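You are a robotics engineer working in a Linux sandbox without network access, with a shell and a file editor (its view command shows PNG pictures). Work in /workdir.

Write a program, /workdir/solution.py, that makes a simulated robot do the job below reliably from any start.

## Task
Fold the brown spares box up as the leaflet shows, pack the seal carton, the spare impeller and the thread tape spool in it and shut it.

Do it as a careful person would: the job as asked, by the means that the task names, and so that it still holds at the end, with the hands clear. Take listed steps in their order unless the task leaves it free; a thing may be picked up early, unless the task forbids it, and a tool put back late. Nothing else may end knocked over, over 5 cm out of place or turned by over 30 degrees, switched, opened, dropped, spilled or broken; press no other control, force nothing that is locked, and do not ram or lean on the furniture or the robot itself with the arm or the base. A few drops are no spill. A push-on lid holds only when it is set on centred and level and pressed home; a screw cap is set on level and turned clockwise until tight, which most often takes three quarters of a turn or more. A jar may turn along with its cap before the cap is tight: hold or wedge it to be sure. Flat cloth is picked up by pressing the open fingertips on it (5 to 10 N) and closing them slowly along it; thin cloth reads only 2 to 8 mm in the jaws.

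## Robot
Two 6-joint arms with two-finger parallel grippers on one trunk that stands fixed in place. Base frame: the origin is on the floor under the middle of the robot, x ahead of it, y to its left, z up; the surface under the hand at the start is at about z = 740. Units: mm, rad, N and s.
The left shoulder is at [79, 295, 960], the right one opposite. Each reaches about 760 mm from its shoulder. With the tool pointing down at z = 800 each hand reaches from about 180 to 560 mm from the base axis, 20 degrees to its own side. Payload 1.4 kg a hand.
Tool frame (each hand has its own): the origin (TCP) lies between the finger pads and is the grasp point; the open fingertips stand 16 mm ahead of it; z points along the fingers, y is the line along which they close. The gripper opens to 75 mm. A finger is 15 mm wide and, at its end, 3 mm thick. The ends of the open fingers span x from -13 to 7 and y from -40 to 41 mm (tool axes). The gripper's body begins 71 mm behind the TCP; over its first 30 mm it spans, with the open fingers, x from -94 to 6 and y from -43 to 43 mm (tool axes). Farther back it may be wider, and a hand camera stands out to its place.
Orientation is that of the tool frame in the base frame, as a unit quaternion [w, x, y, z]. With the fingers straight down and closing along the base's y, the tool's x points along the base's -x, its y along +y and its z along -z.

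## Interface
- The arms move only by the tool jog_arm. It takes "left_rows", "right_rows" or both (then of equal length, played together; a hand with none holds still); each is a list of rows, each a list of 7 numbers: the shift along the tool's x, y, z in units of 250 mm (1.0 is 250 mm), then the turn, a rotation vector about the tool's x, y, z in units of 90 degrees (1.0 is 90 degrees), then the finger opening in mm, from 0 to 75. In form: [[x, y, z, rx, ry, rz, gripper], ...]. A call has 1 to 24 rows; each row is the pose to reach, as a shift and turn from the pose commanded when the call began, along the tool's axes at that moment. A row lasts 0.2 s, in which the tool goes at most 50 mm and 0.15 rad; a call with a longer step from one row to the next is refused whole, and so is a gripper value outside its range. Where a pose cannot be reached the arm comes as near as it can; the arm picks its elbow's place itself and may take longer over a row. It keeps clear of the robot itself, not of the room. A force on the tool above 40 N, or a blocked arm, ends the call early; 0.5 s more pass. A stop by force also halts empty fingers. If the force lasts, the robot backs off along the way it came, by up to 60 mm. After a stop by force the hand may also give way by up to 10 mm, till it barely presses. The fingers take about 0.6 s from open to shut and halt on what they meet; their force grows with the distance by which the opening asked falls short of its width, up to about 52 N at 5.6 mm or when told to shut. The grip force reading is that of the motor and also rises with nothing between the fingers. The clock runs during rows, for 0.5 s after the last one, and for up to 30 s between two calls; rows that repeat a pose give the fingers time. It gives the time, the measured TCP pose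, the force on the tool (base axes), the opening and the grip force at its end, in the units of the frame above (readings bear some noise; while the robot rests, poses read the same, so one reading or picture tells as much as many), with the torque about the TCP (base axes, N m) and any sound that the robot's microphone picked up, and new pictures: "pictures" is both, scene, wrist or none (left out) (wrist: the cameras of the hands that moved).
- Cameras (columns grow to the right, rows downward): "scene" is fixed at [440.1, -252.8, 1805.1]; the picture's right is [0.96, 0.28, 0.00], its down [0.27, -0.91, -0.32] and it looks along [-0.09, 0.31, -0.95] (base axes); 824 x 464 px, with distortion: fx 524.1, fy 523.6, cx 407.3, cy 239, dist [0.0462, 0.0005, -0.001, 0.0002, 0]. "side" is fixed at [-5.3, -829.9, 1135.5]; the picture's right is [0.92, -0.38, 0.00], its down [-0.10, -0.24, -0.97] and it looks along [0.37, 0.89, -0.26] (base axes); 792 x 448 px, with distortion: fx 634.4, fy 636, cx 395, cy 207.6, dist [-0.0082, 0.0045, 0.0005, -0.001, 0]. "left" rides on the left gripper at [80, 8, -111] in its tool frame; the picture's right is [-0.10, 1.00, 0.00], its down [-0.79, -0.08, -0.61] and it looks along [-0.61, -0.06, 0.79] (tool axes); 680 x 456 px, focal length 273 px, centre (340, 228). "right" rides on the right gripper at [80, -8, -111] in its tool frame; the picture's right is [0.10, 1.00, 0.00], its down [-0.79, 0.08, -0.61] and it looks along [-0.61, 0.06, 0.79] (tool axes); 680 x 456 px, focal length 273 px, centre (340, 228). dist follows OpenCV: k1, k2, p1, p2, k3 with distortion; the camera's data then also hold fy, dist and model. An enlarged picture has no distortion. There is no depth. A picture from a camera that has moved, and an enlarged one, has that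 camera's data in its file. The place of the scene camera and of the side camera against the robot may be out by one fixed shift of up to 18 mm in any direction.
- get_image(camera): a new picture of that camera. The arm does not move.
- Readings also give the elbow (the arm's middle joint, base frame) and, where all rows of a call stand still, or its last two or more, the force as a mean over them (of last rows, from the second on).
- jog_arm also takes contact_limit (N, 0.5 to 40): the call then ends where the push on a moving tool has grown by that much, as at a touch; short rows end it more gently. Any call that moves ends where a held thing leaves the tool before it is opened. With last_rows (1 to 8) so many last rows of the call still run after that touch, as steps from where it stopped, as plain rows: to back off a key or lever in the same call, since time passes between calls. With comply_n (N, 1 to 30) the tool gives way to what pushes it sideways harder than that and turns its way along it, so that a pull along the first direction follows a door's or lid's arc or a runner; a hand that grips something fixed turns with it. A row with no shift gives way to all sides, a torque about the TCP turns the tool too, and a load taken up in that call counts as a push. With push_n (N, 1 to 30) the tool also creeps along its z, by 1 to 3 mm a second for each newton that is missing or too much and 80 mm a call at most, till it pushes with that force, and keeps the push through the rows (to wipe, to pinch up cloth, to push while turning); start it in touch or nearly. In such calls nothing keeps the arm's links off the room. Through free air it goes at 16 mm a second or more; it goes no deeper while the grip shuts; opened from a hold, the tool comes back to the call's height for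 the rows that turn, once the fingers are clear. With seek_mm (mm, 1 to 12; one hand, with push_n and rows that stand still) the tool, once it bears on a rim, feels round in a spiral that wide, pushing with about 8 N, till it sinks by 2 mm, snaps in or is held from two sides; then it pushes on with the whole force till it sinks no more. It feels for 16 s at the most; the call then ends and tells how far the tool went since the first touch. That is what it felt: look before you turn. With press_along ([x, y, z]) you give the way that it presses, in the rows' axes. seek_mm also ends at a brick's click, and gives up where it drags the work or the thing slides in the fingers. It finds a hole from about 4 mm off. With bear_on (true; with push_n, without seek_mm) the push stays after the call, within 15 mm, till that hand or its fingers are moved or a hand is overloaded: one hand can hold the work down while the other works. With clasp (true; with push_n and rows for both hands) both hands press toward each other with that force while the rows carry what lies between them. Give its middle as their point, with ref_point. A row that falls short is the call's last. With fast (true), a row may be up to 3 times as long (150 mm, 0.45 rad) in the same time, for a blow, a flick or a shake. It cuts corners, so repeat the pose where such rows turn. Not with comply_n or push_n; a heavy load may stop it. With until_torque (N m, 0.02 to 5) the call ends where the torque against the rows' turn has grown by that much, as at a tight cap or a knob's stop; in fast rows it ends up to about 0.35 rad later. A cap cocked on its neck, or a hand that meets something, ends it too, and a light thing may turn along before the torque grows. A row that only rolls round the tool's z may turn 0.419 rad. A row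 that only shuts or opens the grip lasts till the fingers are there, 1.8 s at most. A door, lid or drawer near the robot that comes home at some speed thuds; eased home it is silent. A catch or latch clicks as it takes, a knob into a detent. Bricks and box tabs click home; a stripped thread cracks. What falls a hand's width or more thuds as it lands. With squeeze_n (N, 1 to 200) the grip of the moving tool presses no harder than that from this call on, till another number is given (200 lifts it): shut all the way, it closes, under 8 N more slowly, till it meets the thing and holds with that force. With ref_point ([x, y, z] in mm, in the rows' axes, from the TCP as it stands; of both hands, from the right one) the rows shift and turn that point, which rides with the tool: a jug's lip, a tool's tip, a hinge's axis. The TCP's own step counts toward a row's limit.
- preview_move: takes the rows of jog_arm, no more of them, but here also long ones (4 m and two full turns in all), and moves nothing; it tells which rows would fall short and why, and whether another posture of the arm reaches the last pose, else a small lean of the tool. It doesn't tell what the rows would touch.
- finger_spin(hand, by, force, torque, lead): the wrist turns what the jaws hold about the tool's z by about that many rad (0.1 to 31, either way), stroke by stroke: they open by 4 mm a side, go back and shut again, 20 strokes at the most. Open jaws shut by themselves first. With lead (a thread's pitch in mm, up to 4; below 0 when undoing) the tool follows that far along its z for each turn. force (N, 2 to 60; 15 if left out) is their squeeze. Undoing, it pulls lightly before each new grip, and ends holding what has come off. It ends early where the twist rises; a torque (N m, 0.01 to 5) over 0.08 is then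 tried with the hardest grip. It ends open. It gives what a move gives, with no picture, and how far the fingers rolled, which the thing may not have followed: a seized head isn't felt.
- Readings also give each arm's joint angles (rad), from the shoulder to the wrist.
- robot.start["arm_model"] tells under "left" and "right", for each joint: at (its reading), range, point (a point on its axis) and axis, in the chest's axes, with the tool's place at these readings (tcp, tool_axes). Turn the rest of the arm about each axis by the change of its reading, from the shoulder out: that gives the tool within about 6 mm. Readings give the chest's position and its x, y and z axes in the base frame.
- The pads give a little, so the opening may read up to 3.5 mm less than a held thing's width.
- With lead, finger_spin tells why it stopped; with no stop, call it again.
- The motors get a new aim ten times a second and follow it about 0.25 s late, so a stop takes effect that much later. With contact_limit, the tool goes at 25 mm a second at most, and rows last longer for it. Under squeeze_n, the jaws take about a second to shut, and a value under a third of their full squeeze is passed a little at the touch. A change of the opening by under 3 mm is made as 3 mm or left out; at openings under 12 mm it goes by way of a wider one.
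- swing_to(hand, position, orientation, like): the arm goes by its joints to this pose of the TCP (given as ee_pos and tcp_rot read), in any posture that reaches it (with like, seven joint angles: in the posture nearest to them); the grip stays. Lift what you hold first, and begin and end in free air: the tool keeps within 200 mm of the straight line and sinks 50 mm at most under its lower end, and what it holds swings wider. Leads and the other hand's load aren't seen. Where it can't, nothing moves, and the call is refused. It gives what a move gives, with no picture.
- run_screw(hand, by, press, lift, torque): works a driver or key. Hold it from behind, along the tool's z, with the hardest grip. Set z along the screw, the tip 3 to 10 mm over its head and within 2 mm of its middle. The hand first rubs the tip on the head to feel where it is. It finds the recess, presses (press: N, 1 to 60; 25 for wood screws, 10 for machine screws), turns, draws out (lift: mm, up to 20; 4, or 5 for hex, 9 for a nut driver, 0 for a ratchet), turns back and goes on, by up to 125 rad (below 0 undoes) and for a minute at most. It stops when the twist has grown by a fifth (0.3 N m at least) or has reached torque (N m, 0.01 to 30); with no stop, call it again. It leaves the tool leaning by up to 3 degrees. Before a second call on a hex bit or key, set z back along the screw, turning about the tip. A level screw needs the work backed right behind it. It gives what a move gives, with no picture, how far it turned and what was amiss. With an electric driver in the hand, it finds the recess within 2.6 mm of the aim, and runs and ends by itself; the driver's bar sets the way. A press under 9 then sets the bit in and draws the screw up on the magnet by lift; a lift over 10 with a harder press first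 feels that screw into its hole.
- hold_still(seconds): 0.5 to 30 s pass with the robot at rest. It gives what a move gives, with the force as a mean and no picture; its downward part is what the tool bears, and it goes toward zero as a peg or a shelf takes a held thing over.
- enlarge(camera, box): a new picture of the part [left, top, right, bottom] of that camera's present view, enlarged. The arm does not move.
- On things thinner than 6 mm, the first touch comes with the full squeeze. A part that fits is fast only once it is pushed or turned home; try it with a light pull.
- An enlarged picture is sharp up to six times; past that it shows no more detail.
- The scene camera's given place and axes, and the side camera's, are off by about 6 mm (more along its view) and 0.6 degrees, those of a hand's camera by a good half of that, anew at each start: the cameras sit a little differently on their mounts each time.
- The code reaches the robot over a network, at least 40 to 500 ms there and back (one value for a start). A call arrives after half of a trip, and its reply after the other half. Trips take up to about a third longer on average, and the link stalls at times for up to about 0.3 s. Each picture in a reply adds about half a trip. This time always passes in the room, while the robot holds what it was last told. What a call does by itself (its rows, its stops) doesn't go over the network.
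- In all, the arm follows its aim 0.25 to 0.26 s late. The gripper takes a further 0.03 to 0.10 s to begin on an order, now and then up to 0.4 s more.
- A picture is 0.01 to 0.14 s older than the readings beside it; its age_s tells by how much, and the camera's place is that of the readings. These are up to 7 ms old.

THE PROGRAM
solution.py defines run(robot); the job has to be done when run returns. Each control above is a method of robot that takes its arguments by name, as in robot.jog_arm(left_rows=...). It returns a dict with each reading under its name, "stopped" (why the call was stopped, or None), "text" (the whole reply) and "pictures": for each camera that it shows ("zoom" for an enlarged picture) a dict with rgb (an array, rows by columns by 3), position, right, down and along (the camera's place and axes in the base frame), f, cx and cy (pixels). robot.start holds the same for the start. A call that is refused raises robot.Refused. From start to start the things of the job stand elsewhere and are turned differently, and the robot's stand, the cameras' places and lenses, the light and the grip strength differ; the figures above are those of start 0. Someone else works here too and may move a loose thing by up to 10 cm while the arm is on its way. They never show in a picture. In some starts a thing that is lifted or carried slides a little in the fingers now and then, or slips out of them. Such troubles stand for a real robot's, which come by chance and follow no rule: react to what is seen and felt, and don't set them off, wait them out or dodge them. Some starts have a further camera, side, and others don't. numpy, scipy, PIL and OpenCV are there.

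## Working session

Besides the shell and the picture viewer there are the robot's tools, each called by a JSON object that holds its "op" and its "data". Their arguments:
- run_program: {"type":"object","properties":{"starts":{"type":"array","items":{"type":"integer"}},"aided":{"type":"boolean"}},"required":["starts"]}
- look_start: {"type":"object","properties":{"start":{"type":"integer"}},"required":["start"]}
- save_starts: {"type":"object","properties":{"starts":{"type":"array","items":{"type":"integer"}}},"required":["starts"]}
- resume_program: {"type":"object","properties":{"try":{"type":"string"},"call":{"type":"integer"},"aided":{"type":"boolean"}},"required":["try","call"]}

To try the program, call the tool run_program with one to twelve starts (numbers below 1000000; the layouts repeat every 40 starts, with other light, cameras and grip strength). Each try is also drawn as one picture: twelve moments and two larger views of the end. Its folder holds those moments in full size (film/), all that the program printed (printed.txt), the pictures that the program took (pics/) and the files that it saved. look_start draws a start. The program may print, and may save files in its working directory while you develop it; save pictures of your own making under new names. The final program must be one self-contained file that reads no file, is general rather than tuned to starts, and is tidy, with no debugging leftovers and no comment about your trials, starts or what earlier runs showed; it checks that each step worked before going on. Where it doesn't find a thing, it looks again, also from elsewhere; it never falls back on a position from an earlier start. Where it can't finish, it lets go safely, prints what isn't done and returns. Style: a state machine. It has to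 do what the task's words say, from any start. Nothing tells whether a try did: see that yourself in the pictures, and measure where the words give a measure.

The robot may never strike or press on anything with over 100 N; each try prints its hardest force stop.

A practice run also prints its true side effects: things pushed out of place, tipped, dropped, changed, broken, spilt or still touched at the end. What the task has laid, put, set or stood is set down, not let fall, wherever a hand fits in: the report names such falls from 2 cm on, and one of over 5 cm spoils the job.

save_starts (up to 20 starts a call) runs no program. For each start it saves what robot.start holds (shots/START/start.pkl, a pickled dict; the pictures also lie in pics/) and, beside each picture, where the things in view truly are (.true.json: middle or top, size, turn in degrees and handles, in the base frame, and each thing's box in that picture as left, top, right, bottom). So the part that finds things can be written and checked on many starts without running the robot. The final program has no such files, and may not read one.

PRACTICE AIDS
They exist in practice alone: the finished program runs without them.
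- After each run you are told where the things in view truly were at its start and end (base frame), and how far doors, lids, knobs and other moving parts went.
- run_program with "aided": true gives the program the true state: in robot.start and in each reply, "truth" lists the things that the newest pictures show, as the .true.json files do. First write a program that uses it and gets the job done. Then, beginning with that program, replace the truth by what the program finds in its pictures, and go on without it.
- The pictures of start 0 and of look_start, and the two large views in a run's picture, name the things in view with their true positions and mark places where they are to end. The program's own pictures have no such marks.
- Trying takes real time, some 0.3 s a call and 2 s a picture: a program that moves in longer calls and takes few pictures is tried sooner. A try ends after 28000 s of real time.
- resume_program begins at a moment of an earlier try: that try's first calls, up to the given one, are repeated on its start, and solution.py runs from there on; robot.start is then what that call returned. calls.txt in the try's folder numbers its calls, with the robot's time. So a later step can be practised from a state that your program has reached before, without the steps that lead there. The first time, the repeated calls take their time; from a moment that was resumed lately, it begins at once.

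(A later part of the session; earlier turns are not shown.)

```bash
cd /workdir && sed -n 420,740p job.py
```

```text
            poses, way.gaps = zip(*way.keys())
            way.tips, way.turns = map(np.array, zip(*poses))
            hands = np.array([(hand_points(gap) - TIP * Z) @ R.T + tip for (tip, R), gap in zip(poses, way.gaps)])
            way.points, way.while_held = hands.reshape(-1, 3), hands[:way.held].reshape(-1, 3)
            room = trees[way.touches].query(way.points, distance_upper_bound=20)[0].min()
            if room > 6 and hands[:, -len(HAND_BODY):, 2].min() > 10:
                way.penalty = way.cost + 20 - min(room, 20)
                way.outline = np.vstack([outline_of(way.points[way.points[:, 2] < top]) for top in (way.points[:, 2].min() + 25, 125, 999)
                                         if top > way.points[:, 2].min()])
                kept.append(way)
        return kept

    def pair(self, ways, holding):
        """Notes for each way which holds leave it room."""
        for way in ways:
            tree = cKDTree(way.while_held)
            way.holds = np.array([tree.query(hold.points[::3], distance_upper_bound=30)[0].min() > 22 for hold in holding], bool)

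    def joints(self, hand, way, places):
        R, t = place_frames(places)
        q, slack = self.rig.arms[hand].chain.inverse(way.tips @ R.transpose(0, 2, 1) + t[:, None], R[:, None] @ way.turns,
                                                     self.belief.offsets(hand))
        return q, slack.min(1)

    def reaches(self, hand, ways, places, wanted):
        """For each way and place, whether the hand gets there."""
        good = np.zeros((len(ways), len(places)), bool)
        for row, way in zip(good, ways):
            left = np.flatnonzero(self.on_bench(places, way.rests, 100 * wanted - 5) & (hand in way.hands and self.failures(hand, way) < 2))
            left = left[self.joints(hand, way, places[left])[1] > wanted]
            row[left] = self.room(way.outline, places[left]) > 8 + 70 * wanted
        return good

    def ranked(self, hand, ways, place, avoid, wanted):
        """The ways that this hand can take at a place, the best first, each with its worth and the arm's joints."""
        trees = self.things, cKDTree(avoid)
        tried = [(way, *self.joints(hand, way, place)) for way, good in zip(ways, self.reaches(hand, ways, place, wanted)) if good[0]]
        tried = [(min(100 * slack[0], 30) - way.penalty - 15 * self.failures(hand, way), way, q[0]) for way, q, slack in tried]
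        for worth, way, q in sorted(tried, key=lambda entry: -entry[0])[:20]:
            room = min(self.rig.clearance(hand, k, gap, trees, False) for k, gap in zip(q, way.gaps))
            if room > 8 + 70 * wanted + 6 * self.failures(hand, way):
                yield worth + min(room - 30, 0), way, q

    def at(self, place, ways, holding, wanted):
        """The working hand, its way and the other hand's hold; or None."""
        place, choices = np.atleast_2d(place), []
        for hand in HANDS:
            for worth, way, q in islice(self.ranked(hand, ways, place, self.resting[other(hand)], wanted), 3):
                if not holding:
                    choices.append((worth, hand, way, None))
                    continue
                swept = np.vstack([self.rig.arms[hand].chain.surface(k, gap, KEPT_CLEAR) for k, gap in zip(q[:way.held], way.gaps)])
                holds_left = list(compress(holding, way.holds))
                choices += [(min(worth, other_worth), hand, way, hold) for other_worth, hold, _ in
                            islice(self.ranked(other(hand), holds_left, place, swept, wanted), 3)]
        return max(choices, key=lambda choice: choice[0])[1:] if choices else None

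    def change(self, start, goal):
        change = goal - start
        change[..., 2] = (change[..., 2] + np.pi) % (2 * np.pi) - np.pi
        return change

    def standing_sides(self):
        return [name for name in 'LR' if self.belief.angles()[name] > 48]

    def routes(self):
        """The cost of sliding the box to each place of a grid, and each place's forerunner. Only a standing side turns it."""
        here, turns = self.belief.x[Belief.BOX], (-1, 0, 1) if self.standing_sides() else (0,)
        self.grid = np.stack(np.meshgrid(*self.AXES, indexing='ij'), -1).reshape(-1, 3) + [0, 0, here[2]]
        room, shape = self.free(self.grid), [len(axis) for axis in self.AXES]
        reached = np.min([np.linalg.norm(self.grid[:, :2] - arm.chain.foot[:2], axis=1) for arm in self.rig.arms.values()], 0) < 640
        distance = np.linalg.norm(self.change(here, self.grid) * self.LEVER, axis=1)
        usable = reached & (room >= np.minimum(max(self.free(here[None])[0], 0) + distance / 8 - 4, 14))
        cells, index = np.indices(shape).reshape(3, -1).T, np.arange(len(room))
        near = np.flatnonzero(usable & (distance < 45) & np.isin((cells[:, 2] + 1) % shape[2] - 1, turns))
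        links = [(np.full(len(near), len(room)), near, distance[near] + 1)]
        for step in product((-1, 0, 1), (-1, 0, 1), turns):
            to = np.ravel_multi_index((cells + step).T, shape, mode=('clip', 'clip', 'wrap'))
            keep = usable & usable[to] & (to != index)
            length = np.linalg.norm(self.change(self.grid[keep], self.grid[to[keep]]) * self.LEVER, axis=1)
            links.append((index[keep], to[keep], length * np.interp(room[to[keep]], [10, 35], [3, 1])))
        source, target, cost = map(np.concatenate, zip(*links))
        cost, before = dijkstra(csr_matrix((cost, (source, target)), (len(room) + 1,) * 2), indices=len(room), return_predecessors=True)
        return np.where(room > 16, cost[:-1], np.inf), before

    def station(self, ways, holding, wanted):
        """A route to the nearest place at which one of the ways can be taken, or None."""
        cost, before = self.routes()
        order = np.argsort(cost)[:np.isfinite(cost).sum()]
        failed = np.full((1, 3), 1e4)
        for cells in np.array_split(order, len(order) // 1000 + 1):
            good = np.zeros(len(cells), bool)
            for hand in HANDS:
                works = self.reaches(hand, ways, self.grid[cells], wanted)
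                left = np.flatnonzero(works.any(0))
                held = not holding or np.array([way.holds for way in ways]) @ self.reaches(other(hand), holding, self.grid[cells[left]], wanted)
                good[left] |= (works[:, left] & held).any(0)
            for cell in cells[good]:
                if len(failed) > 60 or np.linalg.norm(self.change(self.grid[cell], failed) * self.LEVER, axis=1).min() < 38:
                    continue
                if self.at(self.grid[cell], ways, holding, wanted):
                    route = [cell]
                    while before[route[0]] < len(self.grid):
                        route.insert(0, before[route[0]])
                    return list(self.grid[route])
                failed = np.vstack([failed, self.grid[cell]])
        return None

    def path(self, goal):
        """Places on the straight way from where the box is to the goal."""
        start = self.belief.x[Belief.BOX]
        change = self.change(start, goal)
        return start + np.linspace(0, 1, int(np.linalg.norm(change * self.LEVER) / 14) + 2)[:, None] * change

    def carrier(self, route):
        """The farthest place of a route to which one hand can slide the box, with that hand and its hold."""
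        holding = self.clear_of_box(handles(self.standing_sides(), self.belief.angles()) or holds(25))
        for goal in route[::-1]:
            path = self.path(goal)
            room = self.free(path)
            if goal is not route[0] and room.min() < min(room[0] - 5, 12):
                continue
            tried = [(hand, way, *self.joints(hand, way, path)) for hand in HANDS for way in holding]
            tried = [(way.penalty + 15 * self.failures(hand, way) - min(100 * slack.min(), 30), hand, way, q) for hand, way, q, slack in tried
                     if slack.min() > .08 and self.room(way.outline, path).min() > 13]
            for _, hand, way, q in sorted(tried, key=lambda entry: entry[0])[:12]:
                trees = self.things, cKDTree(self.resting[other(hand)])
                if min(self.rig.clearance(hand, k, way.GAP, trees, False) for k in q[::3, 1]) > 12:
                    self.chosen = [(hand, way)]
                    return goal, hand, way
        raise Trouble('neither hand can slide the box')


# ---------------------------------------------------------------- the steps

class Carrier:
    """Picks the parts up from the bench and sets them down on it."""

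    ABOVE = 58

    def __init__(self, rig, scout, planner):
        self.rig, self.scout, self.planner = rig, scout, planner

    def note(self, *args, **options):
        pass

    def trees(self, hand, part):
        """All that a hand has to keep clear of while it handles a part."""
        R, t = self.rig.belief.box()
        things = [points for name, points in self.rig.obstacles.items() if name != part.name]
        return cKDTree(np.vstack([panel_points(self.rig.belief.angles()) @ R.T + t, *things])), cKDTree(self.planner.resting[other(hand)])

    def worth(self, hand, poses, gap, trees):
        """How easily a hand gets to these poses; 0 if it does not."""
        q, slack = self.rig.arms[hand].chain.inverse(*map(np.array, zip(*poses)), self.rig.belief.offsets(hand))
        room = slack.min() > .03 and min(self.rig.clearance(hand, k, gap, trees, False) for k in q)
        return (min(100 * slack.min(), 25) + 1.5 * min(room, 20)) * (room > 6)

    def takes(self, hand, part, place, leans, trees, crosswise=False):
        """The ways in which a hand can take a part at a place, the best first."""
        takes = [Take(direction, lean) for lean in leans for direction in range(0, 360, 15 if part.is_round else 90 if crosswise else 180)]
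        worth = [self.worth(hand, [take.pose(place), take.pose(place, self.ABOVE)], 75, trees) for take in takes]
        order = np.argsort([.3 * abs(take.lean) - w for take, w in zip(takes, worth)])
        return [takes[i] for i in order if worth[i]]

    def confirm(self, hand, part):
        """Looks from the hand whether the part still lies where it was."""
        before = part.place
        if part not in self.scout.spot_parts(self.rig.glance(hand)):
            self.scout.put_down(part, None)
            raise Trouble(f'the {part.name} is not where it was')
        if np.linalg.norm((part.place - before) * [1, 1, 50]) > 25:
            raise Trouble(f'the {part.name} has been moved')

    def pick(self, hand, part, take):
        rig, arm = self.rig, self.rig.arms[hand]
        rig.park(other(hand))
        rig.travel(hand, *take.pose(part.place, self.ABOVE), 75)
        self.confirm(hand, part)
        place = part.place
        tip, R = take.pose(place)
        rig.move(hand, dict(tip=tip + 35 * Z, R=R), dict(tip=tip + 5 * Z, step=8))
        rig.settle(hand, 1.5)
        rig.move(hand, dict(tip=tip, step=2), dict(grip=0, rows=7), squeeze_n=rig.PART_SQUEEZE)
        self.note(' picked', part.name, place[:2], take.direction, take.lean, hand=hand, truth=True)
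        self.scout.put_down(part, None)
        if not -9 < arm.gap - np.ptp(part.corners @ heading(take.direction + 90)) < 4:
            raise Trouble(f'the {part.name} is not between the fingers')
        arm.load = (part.points(place) - tip) @ R + TIP * Z
        rig.move(hand, dict(tip=tip + 34 * Z, step=10))
        self.still_holds(hand, part)

    def still_holds(self, hand, part):
        if self.rig.arms[hand].gap < 25:
            raise Trouble(f'the {part.name} has slipped out of the fingers')

    def release(self, hand, gap, up):
        arm = self.rig.arms[hand]
        arm.grip, arm.load = arm.gap, None
        self.rig.move(hand, dict(grip=gap), dict(rows=3), squeeze_n=200)
        self.rig.move(hand, dict(tip=self.rig.tip(hand)[0] + up * Z, step=10))

    def set_down(self, hand, part, take, place):
        self.rig.travel(hand, *take.pose(place, 34), 0)
        self.still_holds(hand, part)
        self.rig.move(hand, dict(tip=take.pose(place, 8)[0], step=10), dict(tip=take.pose(place, -1)[0], step=3))
        self.release(hand, 75, self.ABOVE)
        self.scout.put_down(part, place)
        self.confirm(hand, part)

    def move_aside(self, part):
        """Lays a part far to the right, where it is out of the way and handy to pack; False if no hand can take it."""
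        (x0, y0), (x1, y1) = self.scout.bench
        spots = np.mgrid[y0 + 60:y1 - 60:25, x0 + 55:x1 - 55:25].reshape(2, -1).T[:, ::-1]
        for hand in HANDS[::-1]:
            trees, foot = self.trees(hand, part), self.rig.arms[hand].chain.foot
            takes = self.takes(hand, part, part.place, (-25, -12, 0, 15, 25, 35, 44), trees, True)
            for spot in spots[trees[0].query(np.insert(spots, 2, BENCH, axis=1))[0] > 75] if takes else ():
                for take, swerve in product(takes[:4], (0, 45, -45, 90, -90)):
                    place = np.array([*spot, np.arctan2(*(foot[:2] - spot)[::-1]) + rad(swerve - take.direction)])
                    if all(self.worth(hand, [t.pose(place), t.pose(place, self.ABOVE)], 75, trees) > 42
                           for t in (take, Take(take.direction * part.is_round, 15))):
                        self.note('aside', hand, part.name, place[:2])
                        self.pick(hand, part, take)
                        self.set_down(hand, part, take, place)
                        return True
        return False

    def pull(self, part):
        """Draws a part that lies too far off nearer under the shut fingertips."""
        rig, hand = self.rig, self.scout.nearer_hand(part.points(part.place).mean(0))
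        trees, home = self.trees(hand, part), unit([*rig.arms[hand].chain.foot[:2] - part.place[:2], 0])

        def poses(R):
            tip = np.array([*part.place[:2], BENCH + part.height]) + (15 if part.height < 20 else 4) * home
            return [(tip + 35 * Z + 20 * home, R), (tip, R), (tip + 80 * home, R), (tip + 80 * home + 50 * Z, R)]

        turns = [upright(home, lean) @ turn(Z, rad(roll)) for lean in (48, 54, 60) for roll in (-90, -65, 65, 90)]
        worth = [self.worth(hand, poses(R), 0, trees) for R in turns]
        if not max(worth):
            raise Trouble(f'the {part.name} is out of reach')
        R = turns[np.argmax(worth)]
        rig.park(other(hand))
        rig.travel(hand, *poses(R)[0], 75)
        self.confirm(hand, part)
        _, on, nearer, off = (tip for tip, _ in poses(R))
        rig.move(hand, dict(tip=on + 14 * Z, grip=0, rows=5))
        rig.settle(hand, 2)
        rig.move(hand, dict(tip=on - 1.5 * Z, step=3), dict(force=-4 * Z, rows=2), dict(tip=nearer, force=1.5 * home - 4 * Z, step=6),
                 dict(force=0 * Z, rows=2), dict(tip=off, step=10), dict(grip=75, rows=3))
        self.note(' pulled', part.name, hand=hand, truth=True)
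        self.scout.put_down(part, None)
        self.scout.spot_parts(rig.glance(hand))

    def clear_away(self):
        """Moves aside that part which lies most in the way; False if there is none left."""
        loose = [part for part in self.scout.parts if part.place is not None and part.spot is None and not part.moved_aside]
        for part in sorted(loose, key=lambda part: np.linalg.norm(part.place[:2] - (400, 50))):
            part.moved_aside = True
            if self.move_aside(part):
                return True
        return False


class Folder:
    """The steps that are done on the box."""

    def __init__(self, rig, scout):
        self.rig, self.belief, self.scout, self.planner = rig, rig.belief, scout, Planner(rig, scout)
        self.carrier = Carrier(rig, scout, self.planner)
        self.outcomes = ()
        self.tight = []     # sides that may be in a wing's way

    def note(self, *args, **options):
        pass

    def leg(self, pose, **options):
        R, t = self.belief.box()
        return dict(tip=R @ pose[0] + t, R=R @ pose[1], **options)

    def local(self, point):
        R, t = self.belief.box()
        return (point - t) @ R

    def miss(self, hand, pose):
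        """How far the fingertips are from a pose, in the box frame."""
        return self.local(self.rig.tip(hand)[0]) - pose[0]

    def insist(self, hand, pose, direction):
        """Pushes harder along a direction of the box frame while a crease holds the fingertips back; gives by how much."""
        force, extra = self.rig.arms[hand].force, 0
        for _ in range(4):
            short = -self.miss(hand, pose) @ direction
            if short < 1.5 or extra > 3.5:
                break
            extra = min(extra + .3 + .2 * short, 4)
            self.rig.move(hand, dict(force=force + extra * self.belief.box()[0] @ direction, rows=2), dict())
        return extra

    def approach(self, hand, pose, grip):
        """Goes to a pose by the box and looks at it from there."""
        self.rig.travel(hand, **self.leg(pose), grip=grip)
        before = self.belief.x[Belief.BOX].copy()
        self.check(hand)
        if np.linalg.norm(self.planner.change(before, self.belief.x[Belief.BOX]) * Planner.LEVER) > 22:
            raise Trouble('the box has been moved')

    def check(self, hand, guesses=({},)):
        found = self.belief.explain([self.rig.glance(hand)], guesses)
        if not found:
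            raise Trouble('the box does not look as expected')
        return found

    def has_card(self, hand):
        return 1 < self.rig.arms[hand].gap < 5

    def prepare(self, ways, holding=()):
        """Chooses how to do a step, having first slid the box to where it can be done."""
        planner, self.outcomes, self.planner.chosen = self.planner, (), []
        wanted, ways, holding = len(holding), planner.clear_of_box(ways), planner.clear_of_box(holding)
        if not ways or wanted and not holding:
```

```bash
cd /workdir && sed -n 740,1060p job.py
```

```text
        if not ways or wanted and not holding:
            raise Trouble('the box leaves the hand no room')
        planner.pair(ways, holding)
        for count in range(10):
            self.scout.spot_parts(self.rig.overview())
            planner.map_room()
            choice = planner.at(self.belief.x[Belief.BOX], ways, holding, .07 if count else .12)
            if choice:
                self.note('plan', choice[0], choice[1].label, choice[2] and choice[2].label)
                self.rig.park(other(choice[0]))
                self.outcomes = choice[1].outcomes
                planner.chosen = [(hand, way) for hand, way in zip((choice[0], other(choice[0])), choice[1:]) if way]
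                return choice
            route = planner.station(ways, holding, .22) or planner.station(ways, holding, .14)
            if not route and self.carrier.clear_away():
                continue
            route = route or planner.station(ways, holding, .09)
            if route:
                self.slide(*planner.carrier(route))
            elif planner.failed:
                planner.failed = []
            else:
                break
        raise Trouble('there is no place at which the hands reach the box')

    def slide(self, goal, hand, way):
        """Slides the box over the bench: by a standing side, or under two fingertips while it is flat."""
        rig, by_side = self.rig, isinstance(way, Grasp)
        self.note('slide', hand, way.label, goal[:2], deg(goal[2]))
        self.rig.park(other(hand))
        if by_side:
            self.approach(hand, way.pose(40), way.GAP)
            way.angles[way.name] = 87 if way.angles['F'] > 80 else min(self.belief.angles()[way.name] + way.rise, 87)
            rig.move(hand, self.leg(way.pose(), step=10), dict(grip=0, rows=5))
            if not self.has_card(hand):
                raise Trouble('the side is not between the fingers')
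        else:
            self.hold(hand, way, 5)
        rows, path = [], self.planner.path(goal)
        force = 0 * Z if by_side else 2 * unit([*(path[-1] - path[0])[:2], 0]) - 5 * Z
        for place in path[1:]:
            self.belief.x[Belief.BOX] = place
            rows += rig.line(hand, **self.leg(way.pose()), force=force)
        rig.play(hand, rows)
        if by_side:
            rig.move(hand, dict(rows=2), dict(grip=way.GAP - 6, rows=4), self.leg(way.pose(45)), dict(grip=75, rows=2))
            self.belief.box_nudged(way.rise / 2, way.rise / 8)
        else:
            rig.move(hand, dict(rows=2), dict(force=-2 * Z, rows=4))
            self.let_go(hand, way)
        self.measure(hand)

    def ease_out(self, name):
        hand, way, _ = self.prepare(handles([name], self.belief.angles()))
        self.slide(self.belief.x[Belief.BOX].copy(), hand, way)

    def hold(self, hand, way, press=12):
        self.approach(hand, way.pose(30), way.GAP)
        self.rig.move(hand, self.leg(way.pose(6)), self.leg(way.pose(-2), step=3))
        self.rig.move(hand, self.leg(way.pose(), force=-press * Z))
        self.belief.box_nudged(4, 1)

    def let_go(self, hand, way):
        self.rig.move(hand, dict(force=0 * Z), self.leg(way.pose(30)))
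        self.belief.box_nudged(3, 1)

    def measure(self, hand, spread=8, otherwise=(), **expected):
        """Looks how far the creases stand after a step that may also have nudged the box."""
        self.belief.expect(spread, **expected)
        self.belief.box_nudged()
        found = self.check(hand, [{}, *otherwise])
        self.note(' seen', {n: f'{self.belief.angles()[n]:.0f}+-{self.belief.spread(n):.1f}' for n in expected}, f'fit {found:.2f}', truth=True)

    def pinch(self, hand, way):
        """Lifts the edge of a flat panel so that it stays off the bench."""
        rig, arm, width, tilt = self.rig, self.rig.arms[hand], way.width, -4
        gap = width + 7
        middle = width + 4.5 - gap / 2

        def tilting_moment():
            moment = arm.moment - np.cross(TIP * arm.pose[1][:, 2] / 1000, arm.felt)
            return -moment @ self.belief.box()[0] @ way.axis

        def rolled(tilt):
            pose = way.pose(middle - gap / 2, 3, tilt, -gap / 2)
            return self.leg(pose, force=-7 / max(np.hypot(*pose[1][:2, 2]), .44) * Z, point=-way.outer * gap / 2 * Y)

        self.approach(hand, way.pose(middle, 30, tilt), 75)
        rig.move(hand, self.leg(way.pose(middle, 8, tilt), grip=gap, rows=3), self.leg(way.pose(middle, -1.5, tilt), step=3))
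        rig.move(hand, self.leg(way.pose(middle, 1, tilt), force=-16 * Z))
        for count in range(16):     # until both fingertips bear
            outer_bears = tilting_moment() <= -.004 * gap
            if count and not outer_bears:
                break
            tilt += .5 if outer_bears else -2
            rig.move(hand, self.leg(way.pose(middle, 1, tilt), rows=2))
        moments = [tilting_moment()]  # dev
        tilt -= .5 * (tilting_moment() > .1)
        rig.move(hand, self.leg(way.pose(middle, 1, tilt), rows=2))
        moments += [tilting_moment()]  # dev
        rig.move(hand, dict(grip=width - 10, rows=8), squeeze_n=9 * arm.eased)      # less than makes the inner finger slide
        moments += [tilting_moment()]  # dev
        gap, middle = arm.gap, (self.local(rig.tip(hand)[0]) - way.origin) @ way.out - 2
        gaps, level = [gap], tilt  # dev
        for goal, step in ((6, 1.2), (20, 3), (32, 3), (Pinch.TILT, 4)):
            if arm.gap < width - 8:
                break
            rig.move(hand, *map(rolled, between(tilt, goal, step)))
            tilt = goal
            gaps.append(arm.gap)  # dev
        else:
            rig.dwell(6)
        self.note('pinched', way.label[1:3], way.name, level, count, round(arm.eased, 2), *moments, gaps, truth=True)
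        if tilt > 20:
            rig.move(hand, *map(rolled, between(tilt, 20, 5)))
        arm.grip = arm.gap
        rig.move(hand, dict(grip=75, force=0 * Z, rows=3), self.leg(way.pose(middle - gap / 2, 25, min(tilt, 15), -37)),
                 self.leg(way.pose(5, 45, 5, -37)), squeeze_n=200)
        likely = (18, 0) if tilt > 20 else (0, 18)
        self.measure(hand, 6, [{way.name: likely[1]}], **{way.name: likely[0]})

    def scoop(self, hand, way):
        """Gets the outer finger under a lifted edge and shuts the jaws; gives how far from the crease the tips are."""
        rig, tilt, angle = self.rig, way.SCOOP, self.belief.angles()[way.name]
        edge_x, edge_w = way.width * cos(angle), way.width * sin(angle)
        depth = min((edge_w - 5) / cos(tilt), 20)
        x, w, radius = edge_x + depth * sin(tilt), edge_w - depth * cos(tilt), way.width - depth

        def outer_tip(x, w, **options):
            return self.leg(way.pose(x, w, tilt, 16), **options)

        self.approach(hand, way.pose(x + 22, edge_w + 20, tilt, 16), 32)
        rig.move(hand, outer_tip(x + 10, w + 4, step=8), outer_tip(x + 6, w, step=4))
        rig.settle(hand, 1.5)
        rig.move(hand, outer_tip(x - 1, w, step=3))
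        rig.settle(hand)
        rig.move(hand, dict(grip=4, rows=4), dict(), squeeze_n=10)
        rig.move(hand, self.leg(way.polar(radius - 1, 90 + tilt), step=4), dict(grip=0), dict(rows=2), squeeze_n=200)
        return radius

    def swing(self, hand, way):
        """Takes a lifted panel by its faces and bends it so far that it stays nearly upright."""
        rig, radius = self.rig, self.scoop(hand, way)
        top = way.top if way.width - radius > 10 else 75       # a shallow hold only serves to raise the edge further
        angle, held = 90 + way.SCOOP, self.has_card(hand)
        if held:
            rig.move(hand, *[self.leg(way.polar(radius, a), force=-np.interp(a, [100, 130], [3, 6]) * Z)
                             for a in between(angle, top, 4)])
            rig.dwell(12 if top > 120 else 5)
            self.note(' held', way.width - radius, hand=hand, truth=True)
            angle = max(springs_back_to(top), angle)
            rig.move(hand, *[self.leg(way.polar(radius, a), force=0 * Z) for a in between(top, angle, 4)])
        rig.move(hand, dict(grip=24, rows=4), self.leg(way.polar(way.width + 15, angle)), self.leg(way.viewing(), grip=75))
        if held and way.name in 'LR' and top == way.FULL:      # the ears have rubbed on the walls beside them
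            self.belief.expect(4, **{way.name + ear: -11 for ear in 'FB'})
        self.measure(hand, 6, [{way.name: a} for a in (0, 20, 40, 62)], **{way.name: springs_back_to(top) if held else 20})
        return held and top == way.top

    def lift_edge(self, hand, way):
        for _ in range(6):
            if way.width * sin(self.belief.angles()[way.name]) > 12.5:
                return
            self.pinch(hand, way)
        raise Trouble(f'the edge of panel {way.name} does not come up')

    def stand(self, names):
        """Stands up whichever of these panels is handiest; the first side may only be raised enough to turn the box by."""
        angles, tops = self.belief.angles(), [Swing.FULL] + [Swing.PART] * (not self.planner.standing_sides())
        hand, way, _ = self.prepare([(Swing if angles[name] > 17 else Stand)(name, side, lean, top) for name in names
                                     for side in (1, -1) for lean in (-12, 0, 12, 25, 35)
                                     for top in ([Swing.FLAP] if name == 'flap' else tops)])
        for _ in range(3):
            self.lift_edge(hand, way)
            if self.swing(hand, way):
                return

    def lift_inner_wall(self):
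        hand, way, _ = self.prepare([Pinch('I', side, lean) for side in (1, -1) for lean in (-12, 0, 12, 25, 35)])
        self.lift_edge(hand, way)

    def turn_an_ear(self, names):
        angles = self.belief.angles()
        spots = [150, 205] + ([-85, -150] if angles['I'] < 5 else [100])
        hand, way, hold = self.prepare([EarTurn(name, angles, flip, lean) for name in names for flip in (1, -1)
                                        for lean in (-12, 0, 12)], holds(*spots))
        self.rig.park(hand)
        self.hold(other(hand), hold)
        self.turn_ear(hand, way)
        self.let_go(other(hand), hold)

    def turn_ear(self, hand, way):
        rig, side = self.rig, way.name[0]
        self.approach(hand, way.first(40), 62)
        way.angles = self.belief.angles()
        start, rest = way.start(), springs_back_to(way.TOP)
        rig.move(hand, self.leg(way.first(), step=10), dict(grip=0, rows=7))
        rig.move(hand, self.leg(way.at(start), rows=2), *[self.leg(way.at(a)) for a in between(start, way.TOP, 5)])
        self.rig.dwell(12)
        self.note(' turned', hand=hand, truth=True)
        blocked = np.linalg.norm(self.miss(hand, way.at(way.TOP))) > 6
        rig.move(hand, *[self.leg(way.at(a)) for a in between(way.TOP, rest, 5)])
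        rig.move(hand, dict(grip=24, rows=4), self.leg(way.at(rest, 40)), dict(grip=75, rows=2))
        self.measure(hand, 3, **{way.name: rest - 15 * blocked, side: way.SIDE})
        if blocked:
            self.planner.note_failure()

    def raise_wall(self, hand, way):
        rig, radius, inward = self.rig, self.scoop(hand, way.inner), self.belief.box()[0] @ Y
        if not self.has_card(hand):
            raise Trouble('the inner wall is not between the fingers')
        rig.move(hand, *[self.leg(way.by_inner_wall(*k[:2], radius), force=k[2] * inward - k[3] * Z) for k in filled_in(way.RISE, 5)])
        self.note(' rise', hand=hand, truth=True)
        extra = self.insist(hand, way.by_inner_wall(*way.RISE[-1, :2], radius), Y)
        rig.dwell(7)
        self.note(' risen', extra, hand=hand, truth=True)
        rig.move(hand, dict(force=0 * Z, rows=3), *[self.leg(way.by_inner_wall(wall, 20, radius)) for wall in between(85, way.RAISED, 6)])
        rig.move(hand, dict(grip=30, rows=4), self.leg(way.by_inner_wall(way.RAISED, 20, 72), step=12),
                 self.leg(way.deep(way.RAISED, way.FLAT, 80), grip=75, rows=3))
        self.belief.expect(1.5, T=2)
        self.measure(hand, 5, F=way.RAISED, I=26)

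    def break_top(self, hand, way):
        """With the jaws nearly in line with the wall, their depth does not hang on how the creases stand."""
        rig, wall, Rb = self.rig, np.clip(self.belief.angles()['F'], 45, 58), self.belief.box()[0]
        self.approach(hand, way.deep(wall, way.FLAT, 80), 75)
        pose, deeper = way.deep(wall, way.FLAT), 0
        for count in range(4):      # the closing jaws may ride up on the bent inner wall
            rig.move(hand, dict(grip=30 if count else 75, rows=3), self.leg(way.deep(wall, way.FLAT, -deeper), step=10))
            rig.settle(hand)
            rig.move(hand, dict(grip=4, rows=8), dict(rows=2), dict(grip=0), dict(rows=2))
            short = -self.miss(hand, pose) @ pose[1][:, 2]
            self.note(' deep', deeper, short, self.miss(hand, pose), hand=hand, truth=True)
            if -2.5 < short < 1.4:
                break
            deeper = np.clip(deeper + .7 * short, -2, 4)

        def legs(*path):
            return [self.leg(way.deep(w, t), force=push * Rb @ (sin(w) * way.out - cos(w) * Z)) for w, t, push in filled_in(path, 10)]

        rig.move(hand, *legs((wall, way.FLAT, 2), ((wall + way.LOW) / 2, 55, 6), (way.LOW, way.TOP, 6)))
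        rig.dwell(10)
        self.note(' top', hand=hand, truth=True)
        rig.move(hand, *legs((way.LOW, way.TOP, 6), (*way.AGAIN, -2)))
        rig.dwell(3)
        self.note(' again', hand=hand, truth=True)
        rig.move(hand, *legs((*way.AGAIN, -2), (45, 58, 0)), dict(grip=36, rows=4), self.leg(way.deep(45, 62, 80)), dict(grip=75, rows=2))
        self.measure(hand, F=42, T=50, I=22)

    def tuck(self, hand, way):
        """Rolls the inner wall over and squeezes it against the front wall until its tabs click into their slots."""
        rig, self.rig.clicks = self.rig, 0
        self.approach(hand, way.behind(self.belief.angles()['F'], 10, 60), 75)
        wall, inward = self.belief.angles()['F'], self.belief.box()[0] @ Y
        rig.move(hand, self.leg(way.behind(wall, 10), step=10))
        rig.settle(hand, 2)
        rig.move(hand, self.leg(way.behind(wall), step=4), *[
            self.leg(way.behind(a), force=min(1 + (a - wall) / 10, way.TUCK[0, 3]) * inward) for a in between(wall, 90, 5)])
        stiff = 1 + self.insist(hand, way.behind(90), Y) / way.TUCK[0, 3]
        self.note(' up', stiff, self.miss(hand, way.behind(90)), hand=hand, truth=True)
        for stage in zip(way.TUCK, way.TUCK[1:]):
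            rig.move(hand, *[self.leg(way.astride(*k[:3]), grip=k[2], force=stiff * (k[3] * inward - k[4] * Z)) for k in filled_in(stage, 6)])
        self.note(' roll', self.miss(hand, way.astride(*way.TUCK[-1, :3])), hand=hand, truth=True)
        self.clamp(hand, way)

    def clamp(self, hand, way):
        """Squeezes the inner wall over its slots. The jaws then take a light hold; pressed down, they slip and drag the tabs in."""
        rig = self.rig
        rig.move(hand, self.leg(way.astride(9, 0, 12), grip=12, force=0 * Z, rows=10), dict(rows=2))
        self.note(' clamp', hand=hand, truth=True)
        for squeeze in (12, 18):
            if rig.clicks:
                break
            rig.move(hand, dict(grip=15, rows=3), self.leg(way.astride(16, 0, 12), rows=3), squeeze_n=200)
            rig.move(hand, dict(grip=0, rows=7), squeeze_n=squeeze)
            for push in (16, 22, 26, 29, 32):
                if not rig.clicks:
                    rig.move(hand, dict(force=-push * Z), dict(rows=4))
            self.note(' drag', squeeze, rig.arms[hand].force[2], hand=hand, truth=True)
            rig.move(hand, dict(force=0 * Z))
        rig.move(hand, self.leg(way.pose(-3.5, 12, 0), grip=40 if rig.clicks else 75, rows=5), self.leg(way.pose(-3.5, 80, 0), step=10),
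                 dict(grip=75, rows=2), squeeze_n=200)
        self.measure(hand, 1 if rig.clicks else 8, way.outcomes[-5:], **way.LOCKED)

    def roll(self):
        hand, way, hold = self.prepare([Roll(side, lean) for side in (1, -1) for lean in (0, 10)], holds(100, 150))
        self.rig.park(hand)
        self.hold(other(hand), hold)
        if self.belief.angles()['T'] < 35 and self.belief.angles()['F'] < 12:
            self.raise_wall(hand, way)
        if self.belief.angles()['T'] < 35 and self.belief.angles()['F'] > 12:
            self.break_top(hand, way)
        if self.belief.angles()['T'] > 35 and self.belief.angles()['F'] < 75:
            self.tuck(hand, way)
        if self.belief.angles()['F'] > 75 and not self.rig.clicks:
            self.approach(hand, way.pose(-3.5, 80, 0), 75)
            self.rig.move(hand, self.leg(way.pose(-3.5, 9, 0), grip=36, step=10))
            self.clamp(hand, way)
        self.let_go(other(hand), hold)

    def grasp_wall(self, hand, way):
        self.approach(hand, way.pose(45), way.GAP)
        self.rig.move(hand, self.leg(way.pose(), step=10), dict(grip=0, rows=5))
        if not 6 < self.rig.arms[hand].gap < 14:
            raise Trouble('the front wall is not between the fingers')
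        self.rig.move(hand, self.leg(way.pose(), force=-5 * Z))
        self.belief.box_nudged(4, 2)

    def release_wall(self, hand, way):
        self.rig.move(hand, dict(force=0 * Z), dict(grip=26, rows=4), self.leg(way.pose(32), step=12))

    def lift_lid(self):
        rig, angles = self.rig, self.belief.angles()
        hand, way, hold = self.prepare([Lift(name, angles, flip, lean) for name in ('LW', 'RW') for flip in (1, -1)
                                        for lean in (-35, -20, 0, 20, 35)], wall_grasps())
        self.rig.park(hand)
        self.grasp_wall(other(hand), hold)
        self.approach(hand, way.pose(40), way.GAP)
        way.angles, rest = self.belief.angles(), springs_back_to(way.TOP)
        rig.move(hand, self.leg(way.pose(), step=10), dict(grip=0, rows=5))
        if not self.has_card(hand):
            raise Trouble('the wing is not between the fingers')
```

```bash
cd /workdir && sed -n 1060,1320p job.py
```

```text
            raise Trouble('the wing is not between the fingers')
        rig.move(hand, *[self.leg(way.pose(B=a, lid=0)) for a in between(way.angles['B'], way.TOP, 4)])
        self.rig.dwell(10)
        self.note(' lifted', hand=hand, truth=True)
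        rig.move(hand, *[self.leg(way.pose(B=a, lid=0)) for a in between(way.TOP, rest, 4)])
        rig.move(hand, dict(grip=24, rows=4), self.leg(way.pose(40, B=rest)), dict(grip=75, rows=2))
        self.release_wall(other(hand), hold)
        self.measure(hand, B=rest, lid=0)

    def push_lid(self, hand, way, path):
        """Gives how far the fingertips end from where they should, in the box frame."""
        Rb = self.belief.box()[0]
        for a, b in zip(path, path[1:]):
            steps = np.linspace(a, b, int(np.abs(np.subtract(b, a) / [5, 5, 5, 7]).max()) + 2)[1:]
            self.rig.move(hand, *[self.leg(way.at(*k), grip=k[3], force=Rb @ way.push(*k), point=way.rear * k[3] / 2 * Y) for k in steps])
            self.note(' lid', b, self.miss(hand, way.at(*b)), hand=hand, truth=True)
        return self.miss(hand, way.at(*path[-1]))

    def push_lid_upright(self):
        """One hand holds the front wall while the other pushes the back wall and the lid up against the ears."""
        rig, angles = self.rig, self.belief.angles()
        hand, way, hold = self.prepare([Shut(angles, side, lean, u) for side in (1, -1) for u in (-25, 0, 25) for lean in (-12, 0, 12, 25)], wall_grasps())
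        rig.park(hand)
        self.grasp_wall(other(hand), hold)
        self.approach(hand, way.at(*way.start, 70), 75)
        angles = self.belief.angles()
        start = np.array([angles['B'], angles['lid'], -35, 75])
        rig.move(hand, self.leg(way.at(*start - [3, 0, 0, 0]), step=10))
        self.push_lid(hand, way, [start, *way.RAISE[1:]])
        rig.dwell(5)
        return hand, way, hold

    def raise_back_wall(self):
        hand, way, hold = self.push_lid_upright()
        rest = (44, 0, -35, 75)
        self.push_lid(hand, way, [*way.RAISE[:0:-1], rest])
        self.rig.move(hand, self.leg(way.at(*rest, 70), force=0 * Z, step=10))
        self.release_wall(other(hand), hold)
        self.measure(hand, B=48, lid=0)

    def pack(self, part):
        rig, scout, carrier = self.rig, self.scout, self.carrier

        def takes(hand, lean):
            return carrier.takes(hand, part, part.place, [lean], carrier.trees(hand, part))

        others = cKDTree(np.vstack([[0, 0, 1e3]] + [p.points(p.spot) - BENCH * Z for p in scout.parts if p.spot is not None]))
        hands = {lean: [hand for hand in HANDS if takes(hand, lean)] for lean in (0, 15, 24)}
        ways = [Put(part, direction, lean, hands[lean], others) for lean in hands if hands[lean]
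                for direction in range(0, 360, 15 if part.is_round else 180)]
        ways = [way for way in ways if way.fits]
        if not ways:
            return carrier.move_aside(part) or carrier.pull(part)
        hand, way, _ = self.prepare(ways)
        place, take = part.place, next(iter(takes(hand, way.take.lean)), None)
        if take is None:
            return None
        carrier.pick(hand, part, take)
        try:
            self.approach(hand, way.pose(way.ABOVE), 0)
        except Trouble:
            carrier.set_down(hand, part, take, place)
            raise
        carrier.still_holds(hand, part)
        rig.move(hand, self.leg(way.pose(way.ABOVE - 6)), self.leg(way.pose(30), step=8))
        rig.settle(hand)
        rig.move(hand, self.leg(way.pose(5), step=6), self.leg(way.pose(4, way.final), step=3))
        rig.settle(hand, 2)
        rig.move(hand, self.leg(way.pose(-1, way.final), step=3))
        self.note(' put', part.name, way.final, hand=hand, truth=True)
        carrier.release(hand, way.gap, way.ABOVE)
        self.belief.box_nudged(2, 1)
        rig.move(hand, dict(grip=75, rows=2))
        R, t = self.belief.box()
        scout.put_down(part, (R @ way.final + t) * [1, 1, 0] + self.belief.x[Belief.BOX][2] * Z, way.final)
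        if part not in scout.spot_parts(rig.glance(hand)):
            scout.put_down(part, None)
        self.note(' packed', part.name, part.spot, truth=True)

    def shut(self):
        rig = self.rig
        hand, way, hold = self.push_lid_upright()
        path = way.CLOSE.copy()
        too_high = self.push_lid(hand, way, path[:4])[2]        # then the jaws lie nearer to the crease and have to shut further
        path[4:7, 3] = np.clip(path[3, 3] - 1.3 * too_high - 2 * self.planner.failures(hand, way), 22, path[3, 3])
        ahead = self.push_lid(hand, way, path[3:5])[1]
        self.release_wall(other(hand), hold)
        rig.park(other(hand))
        if self.push_lid(hand, way, path[4:6])[1] > ahead + 7:
            self.tight = ['L', 'R']
            self.push_lid(hand, way, path[5:1:-1])
            raise Trouble('a wing does not go in')
        if self.push_lid(hand, way, path[5:7])[2] > 6:
            self.push_lid(hand, way, path[6:3:-1])
            raise Trouble('the flap does not go in')
        self.push_lid(hand, way, path[6:9])
        self.press_lid(hand, way)

    def press_lid(self, hand, way):
        """Holds the lid down for a while, so that its creases take a set."""
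        rig, down = self.rig, way.CLOSE[-1]
        self.push_lid(hand, way, way.CLOSE[-2:])
        rig.move(hand, self.leg(way.at(*down), force=-8 * Z))
        rig.dwell(15)
        self.note(' pressed', hand=hand, truth=True)
        rig.move(hand, dict(force=0 * Z, rows=3), self.leg(way.at(*down, 12), step=2), self.leg(way.at(*down, 70), grip=75, step=6))
        self.measure(hand, 3, way.outcomes[-3:-1], **way.SHUT)

    def shut_fully(self):
        hand, way, _ = self.prepare([PressShut(self.belief.angles(), side, lean, 0) for side in (1, -1) for lean in (-12, 0, 12, 25)])
        self.approach(hand, way.at(*way.CLOSE[-2], 50), 75)
        self.press_lid(hand, way)


# ---------------------------------------------------------------- the state machine

class State(Enum):
    SURVEY = 'finding the blank and the parts'
    SIDES = 'standing the sides up'
    BACK_EARS = 'turning the back ears in'
    FRONT_EARS = 'turning the front ears in'
    FRONT_WALL = 'rolling the front wall over the ears'
    WINGS = 'folding the wings and the flap'
    BACK_WALL = 'raising the back wall'
    PACK = 'packing the parts'
    SHUT = 'shutting the lid'
    RECOVER = 'letting go and looking anew'
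    DONE = 'done'


class Job:
    """Each state checks whether its step is done and passes on, or else has a go at it and stays."""

    GOES = 14       # in any one state

    def __init__(self, robot):
        self.rig = Rig(robot)
        self.belief, self.scout = self.rig.belief, Scout(self.rig)
        self.folder = Folder(self.rig, self.scout)
        self.state = self.interrupted = State.SURVEY
        self.goes = Counter()

    def run(self):
        while self.state is not State.DONE:
            self.goes[self.state] += 1
            if self.goes[self.state] > self.GOES * (2 if self.state is State.RECOVER else 1):
                return self.give_up()
            try:
                self.state = getattr(self, self.state.name.lower())()
            except (Trouble, self.rig.robot.Refused) as trouble:
                print(f'While {self.state.value}: {trouble}.')
                if self.state is not State.RECOVER:
                    self.interrupted = self.state
                    self.folder.planner.note_failure()
                self.state = State.RECOVER
        print('The box is folded, packed and shut.')

    def short_of(self, **angles):
        return [name for name, angle in angles.items() if self.belief.angles()[name] < angle]

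    def survey(self):
        self.scout.survey()
        return State.SIDES

    def sides(self):
        names = self.short_of(L=83, R=83)
        if not names:
            return State.BACK_EARS
        self.folder.stand(names)
        return State.SIDES

    def back_ears(self):
        names = self.short_of(LB=76, RB=76)
        if not names:
            return State.FRONT_EARS
        self.folder.turn_an_ear(names)
        return State.BACK_EARS

    def front_ears(self):
        names = self.short_of(LF=76, RF=76)
        if not names:
            return State.FRONT_WALL
        if len(names) == 2 and self.short_of(I=14):     # later the ears would be in the hand's way
            self.folder.lift_inner_wall()
        else:
            self.folder.turn_an_ear(names)
        return State.FRONT_EARS

    def front_wall(self):
        if self.rig.clicks and not self.short_of(F=82):
            self.belief.expect(.5, **Roll.LOCKED, L=89.7, R=89.7, LF=89.6, RF=89.6)
            return State.WINGS
        self.folder.roll()
        return State.FRONT_WALL

    def wings(self):
        names = self.short_of(LW=82, RW=82, flap=62)
        if not names:
            return State.BACK_WALL
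        self.folder.stand(names)
        return State.WINGS

    def back_wall(self):
        if self.short_of(B=14):
            self.folder.lift_lid()
        elif self.short_of(B=36):
            self.folder.raise_back_wall()
        else:
            return State.PACK
        return State.BACK_WALL

    def pack(self):
        for part in self.scout.parts:
            self.scout.locate(part)
            if part.spot is None:
                self.folder.pack(part)
                return State.PACK
        self.scout.count_packed()
        return State.PACK if any(part.spot is None for part in self.scout.parts) else State.SHUT

    def shut(self):
        if any(part.spot is None for part in self.scout.parts):
            return State.PACK
        if self.folder.tight:
            self.folder.ease_out(self.folder.tight.pop())
            return State.SHUT
        if self.short_of(B=78, lid=74):
            self.folder.shut()
            return State.SHUT
        if self.short_of(B=83, lid=88):
            self.folder.shut_fully()
            return State.SHUT
        for hand in HANDS:
            self.rig.park(hand)
        return State.DONE

    def let_go(self):
        last = self.rig.last_moved
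        for hand in (last, other(last)):
            self.rig.back_off(hand)
        for hand in (last, other(last)):
            self.rig.park(hand)

    def recover(self):
        self.let_go()
        if self.interrupted is not State.SURVEY:
            self.scout.look_round(self.folder.outcomes)
        return self.interrupted

    def give_up(self):
        with suppress(Trouble, self.rig.robot.Refused):
            self.let_go()
        steps = list(State)[:-2]
        first = steps.index(self.interrupted if self.state is State.RECOVER else self.state)
        print('Not done:', '; '.join(state.value for state in steps[first:]))


def run(robot):
    Job(robot).run()
```

```bash
cd /workdir && grep -n "def \|^class " core.py | sed -n 1,200p | awk -F: '{printf "%s:%s | ", $1, $2}' | sed 's/  */ /g'; echo; cat jd.py; cat stub.py; cat build.py
```

```text
18:class Trouble(Exception) | 24:def unit(v) | 28:def turn(axis, angle) | 38:def exp_rot(v) | 43:def log_rot(R) | 48:def from_quat(q) | 52:def upright(camera_side, lean=0.0) | 58:def fill(outline, step) | 68:def shell(low, high, step=10) | 75:def outline_of(points, step=None) | 86:def both_halves(half) | 90:def flipped(outline, su, sv=1) | 119:def panel_poses(angles) | 131:def rim_samples(outline, step=5) | 146:def panel_map() | 159:def panel_points(angles, names=NAMES) | 163:def first_hit(poses, eye, rays) | 197:def other(hand) | 201:def hand_points(gap) | 208:def trunk_distance(points) | 215:class Chain | 218: def __init__(self, start, hand) | 232: def links(self, q) | 242: def tip(self, q) | 246: def inverse(self, tip, R, offsets=0) | 267: def solve(self, tip, R, margin=0.0, offsets=0) | 271: def torques(self, q, force, at) | 279: def surface(self, q, gap, radii=LINKS[ | 288:class Arm | 291: def __init__(self, start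, hand) | 300: def read(self, reply) | 308: def rest(self) | 313: def bend(self, q, force, at) | 321:class View | 326: def __init__(self, picture, camera) | 341: def white_balance(self, rgb) | 351: def pixels(self, points, place, axes) | 360: def hide(self, points, place, axes, radius) | 367: def hide_hull(self, points, place, axes) | 372: def hide_shelf(self, place, axes) | 380: def on_plane(self, pixels, height, place, axes) | 388: def match(self, evidence, inside, outside, near, reach, steps, place, axes) | 402: def seek(self, pixels, normals, reach) | 416: def card_ends(self, pixels, steps) | 421: def finger_apex(self, near) | 438:class Belief | 452: def __init__(self) | 455: def forget(self) | 458: def doubt_calibration(self) | 461: def renew(self, index, value, spread) | 469: def expect(self, spread=8, **angles) | 473: def box_nudged(self, shift=6, angle=2) | 476: def offsets(self, hand, x=None) | 480: def box(self, x=None) | 484: def angles(self, x=None) | 488: def spread(self, name) | 491: def camera(self, view, x=None) | 500: def jacobian(self, measure, x, entries) | 510: def posterior(self, J, weights, P) | 513: def update(self, measure, seen, noise, entries, gate=4) | 523: def see_fingers(self, view) | 527: def measure(x) | 534: def rim_pixels(self, view, x, panel, points) | 540: def silhouette(self, view, x) | 562: def see_box(self, view, start=None) | 596: def find_box(self, view, reach=(112, 112, rad(38)), steps=(14, 3)) | 612: def explain(self, views, guesses=({},), enough=.94) | 629:class Rig | 636: def __init__(self, robot) | 642: def take(self, reply) | 648: def joints(self, hand) | 653: def tip(self, hand) | 656: def solve(self, hand, tip, R, margin=.03) | 659: def aim(self, hand) | 664: def view(self, picture, camera) | 683: def glance(self, hand) | 691: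 def overview(self) | 694: def row(self, hand, q, grip, force, at) | 706: def line(self, hand, tip=None, R=None, grip=None, force=None, step=20, rows=1, point=(0, 0, 0)) | 724: def play(self, hand, rows, **options) | 754: def move(self, hand, *legs, **options) | 758: def make_exact(self, hand) | 767: def settle(self, hand, tolerance=1.0) | 783: def surroundings(self, hand) | 789: def clearance(self, hand, q, gap, trees, bench=True) | 798: def travel(self, hand, tip, R, grip) | 809: def steps(a, b, size) | 812: def free(a, b, margin) | 820: def raised(q, by) | 839: def park(self, hand) | 844: def dwell(self, seconds) | 847: def back_off(self, hand) | 
import sys; sys.path.insert(0,'/workdir')
from dev import *
import job,time
from job import *
def hook(J,d):
    def note(*a,hand=None,truth=False):
        if a==('SAVE',):
            if DUMP[0]: d.save(); print('SAVE',J.rig.robot.n)
            return
        t=' '.join(str(round(x,2) if isinstance(x,float) else x) for x in a)
        d.say(t,hand) if truth and d.aided else print(t)
    Folder.note=Carrier.note=staticmethod(note)
def start(robot,name=None,aided=True,dump=True):
    """name: pickle file of a saved Job"""
    DUMP[0]=dump and type(robot).__name__!='Fake'
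    if name is None: J=Job(Count(robot)); extra=None
    else:
        J,n,extra=pickle.load(open(name if '/' in name else glob.glob(f'/workdir/runs/{name[:3]}_start{name.split("_")[1]}/s{name.split("_")[2]}.pkl')[0],'rb')); J.rig.robot=Count(robot,n)
        if type(robot).__name__=='Fake':
            for h,a in J.rig.arms.items(): robot.cmd[h]=a.command; robot.q[h]=a.q; robot.g[h]=a.gap
    for k in('chosen','failed'): J.folder.planner.__dict__.setdefault(k,[])
    d=Dev(J.rig,aided and 'truth' in robot.start); hook(J,d)
    if extra: d.ang={**extra[0],**d.ang}; d.th={**extra[1],**d.th}; d.said=extra[2]
    def save():
        r=J.rig; rob=r.robot; r.robot=None; r.reply={k:v for k,v in r.reply.items() if k!='pictures'}; p=J.folder.planner; keep=p.field,p.things; p.field=p.things=p.grid=None
        pickle.dump((J,rob.n,(d.ang,d.th,d.said)),open(f's{rob.n}.pkl','wb')); r.robot=rob; p.field,p.things=keep
    for st in State:
        def wrap(fn,st=st):
            def g(self):
                b=self.belief.x[Belief.BOX]; print(f'== {st.name} call {self.rig.robot.n} t={self.rig.reply["time"]:.0f} box ({b[0]:.0f},{b[1]:.0f},{deg(b[2]):.0f})')
                if DUMP[0]: self.goes[st]-=1; save(); self.goes[st]+=1
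                if STOP[0] and STOP[0](self): raise Halt
                return fn(self)
            g.orig=fn; return g
        k=st.name.lower()
        if hasattr(Job,k): fn=getattr(Job,k); setattr(Job,k,wrap(getattr(fn,'orig',fn)))
    d.save=save
    return J,d
STOP=[None]
class Halt(Exception): pass
def go(J):
    if type(J.rig.robot.robot).__name__=='Fake':
        try: J.run()
        except Halt: print('halted')
        return
    import contextlib,traceback
    with open('log.txt','w',buffering=1) as f,contextlib.redirect_stdout(f):
        try: J.run()
        except Halt: print('halted')
        except Exception: print('CRASH',traceback.format_exc())
    L=open('log.txt').read().split('\n')
    print('\n'.join(l[:110] for l in L if l.startswith(('While','Not done','The box is','CRASH')))[-700:])
import sys; sys.path.insert(0,'/workdir')
from jd import *
def run(robot):
    J,d=start(robot); J.GOES=7
    go(J)
"""python build.py -> final.py (one file); python build.py s also copies it to solution.py"""
import re,sys,ast,shutil
HEAD='''"""Folds the spares box, packs the three parts in it and shuts it.

The arms are soft and their readings are off, so a Kalman filter keeps track of the joints' offsets, the cameras'
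mounts, the box's place and its creases from the card's outline in the pictures. For each step a planner picks a
hand, a grasp and a place for the box. A state machine takes the steps in the leaflet's order and checks each one.
"""
import re
from collections import Counter
from contextlib import suppress
from enum import Enum
from itertools import compress, islice, product

import cv2
import numpy as np
from scipy.ndimage import distance_transform_edt, map_coordinates
from scipy.sparse import csr_matrix
from scipy.sparse.csgraph import dijkstra
from scipy.spatial import cKDTree
from scipy.spatial.transform import Rotation
'''
def body(fn):
    L=open(fn).read().split('\n'); i=max(k for k,l in enumerate(L) if l.startswith(('import ','from ')))
    return '\n'.join(L[i+1:]).strip('\n')
s=HEAD+'\n'+'\n\n\n'.join(body(f) for f in('core.py','sv.py','job.py'))+'\n'
s=s.replace("    def note(self, *args, **options):\n        pass\n\n","")
s='\n'.join(l for l in s.split('\n') if not re.match(r'\s*(self\.note\(|self\.label \+?= |view\.fit = )',l) and not l.endswith('# dev'))
assert 'note(' not in s.replace('note_failure(','') and '.label' not in s
ast.parse(s); open('final.py','w').write(s); print(len(s.split('\n')),'lines')
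if 's' in sys.argv: shutil.copy('final.py','solution.py')
```

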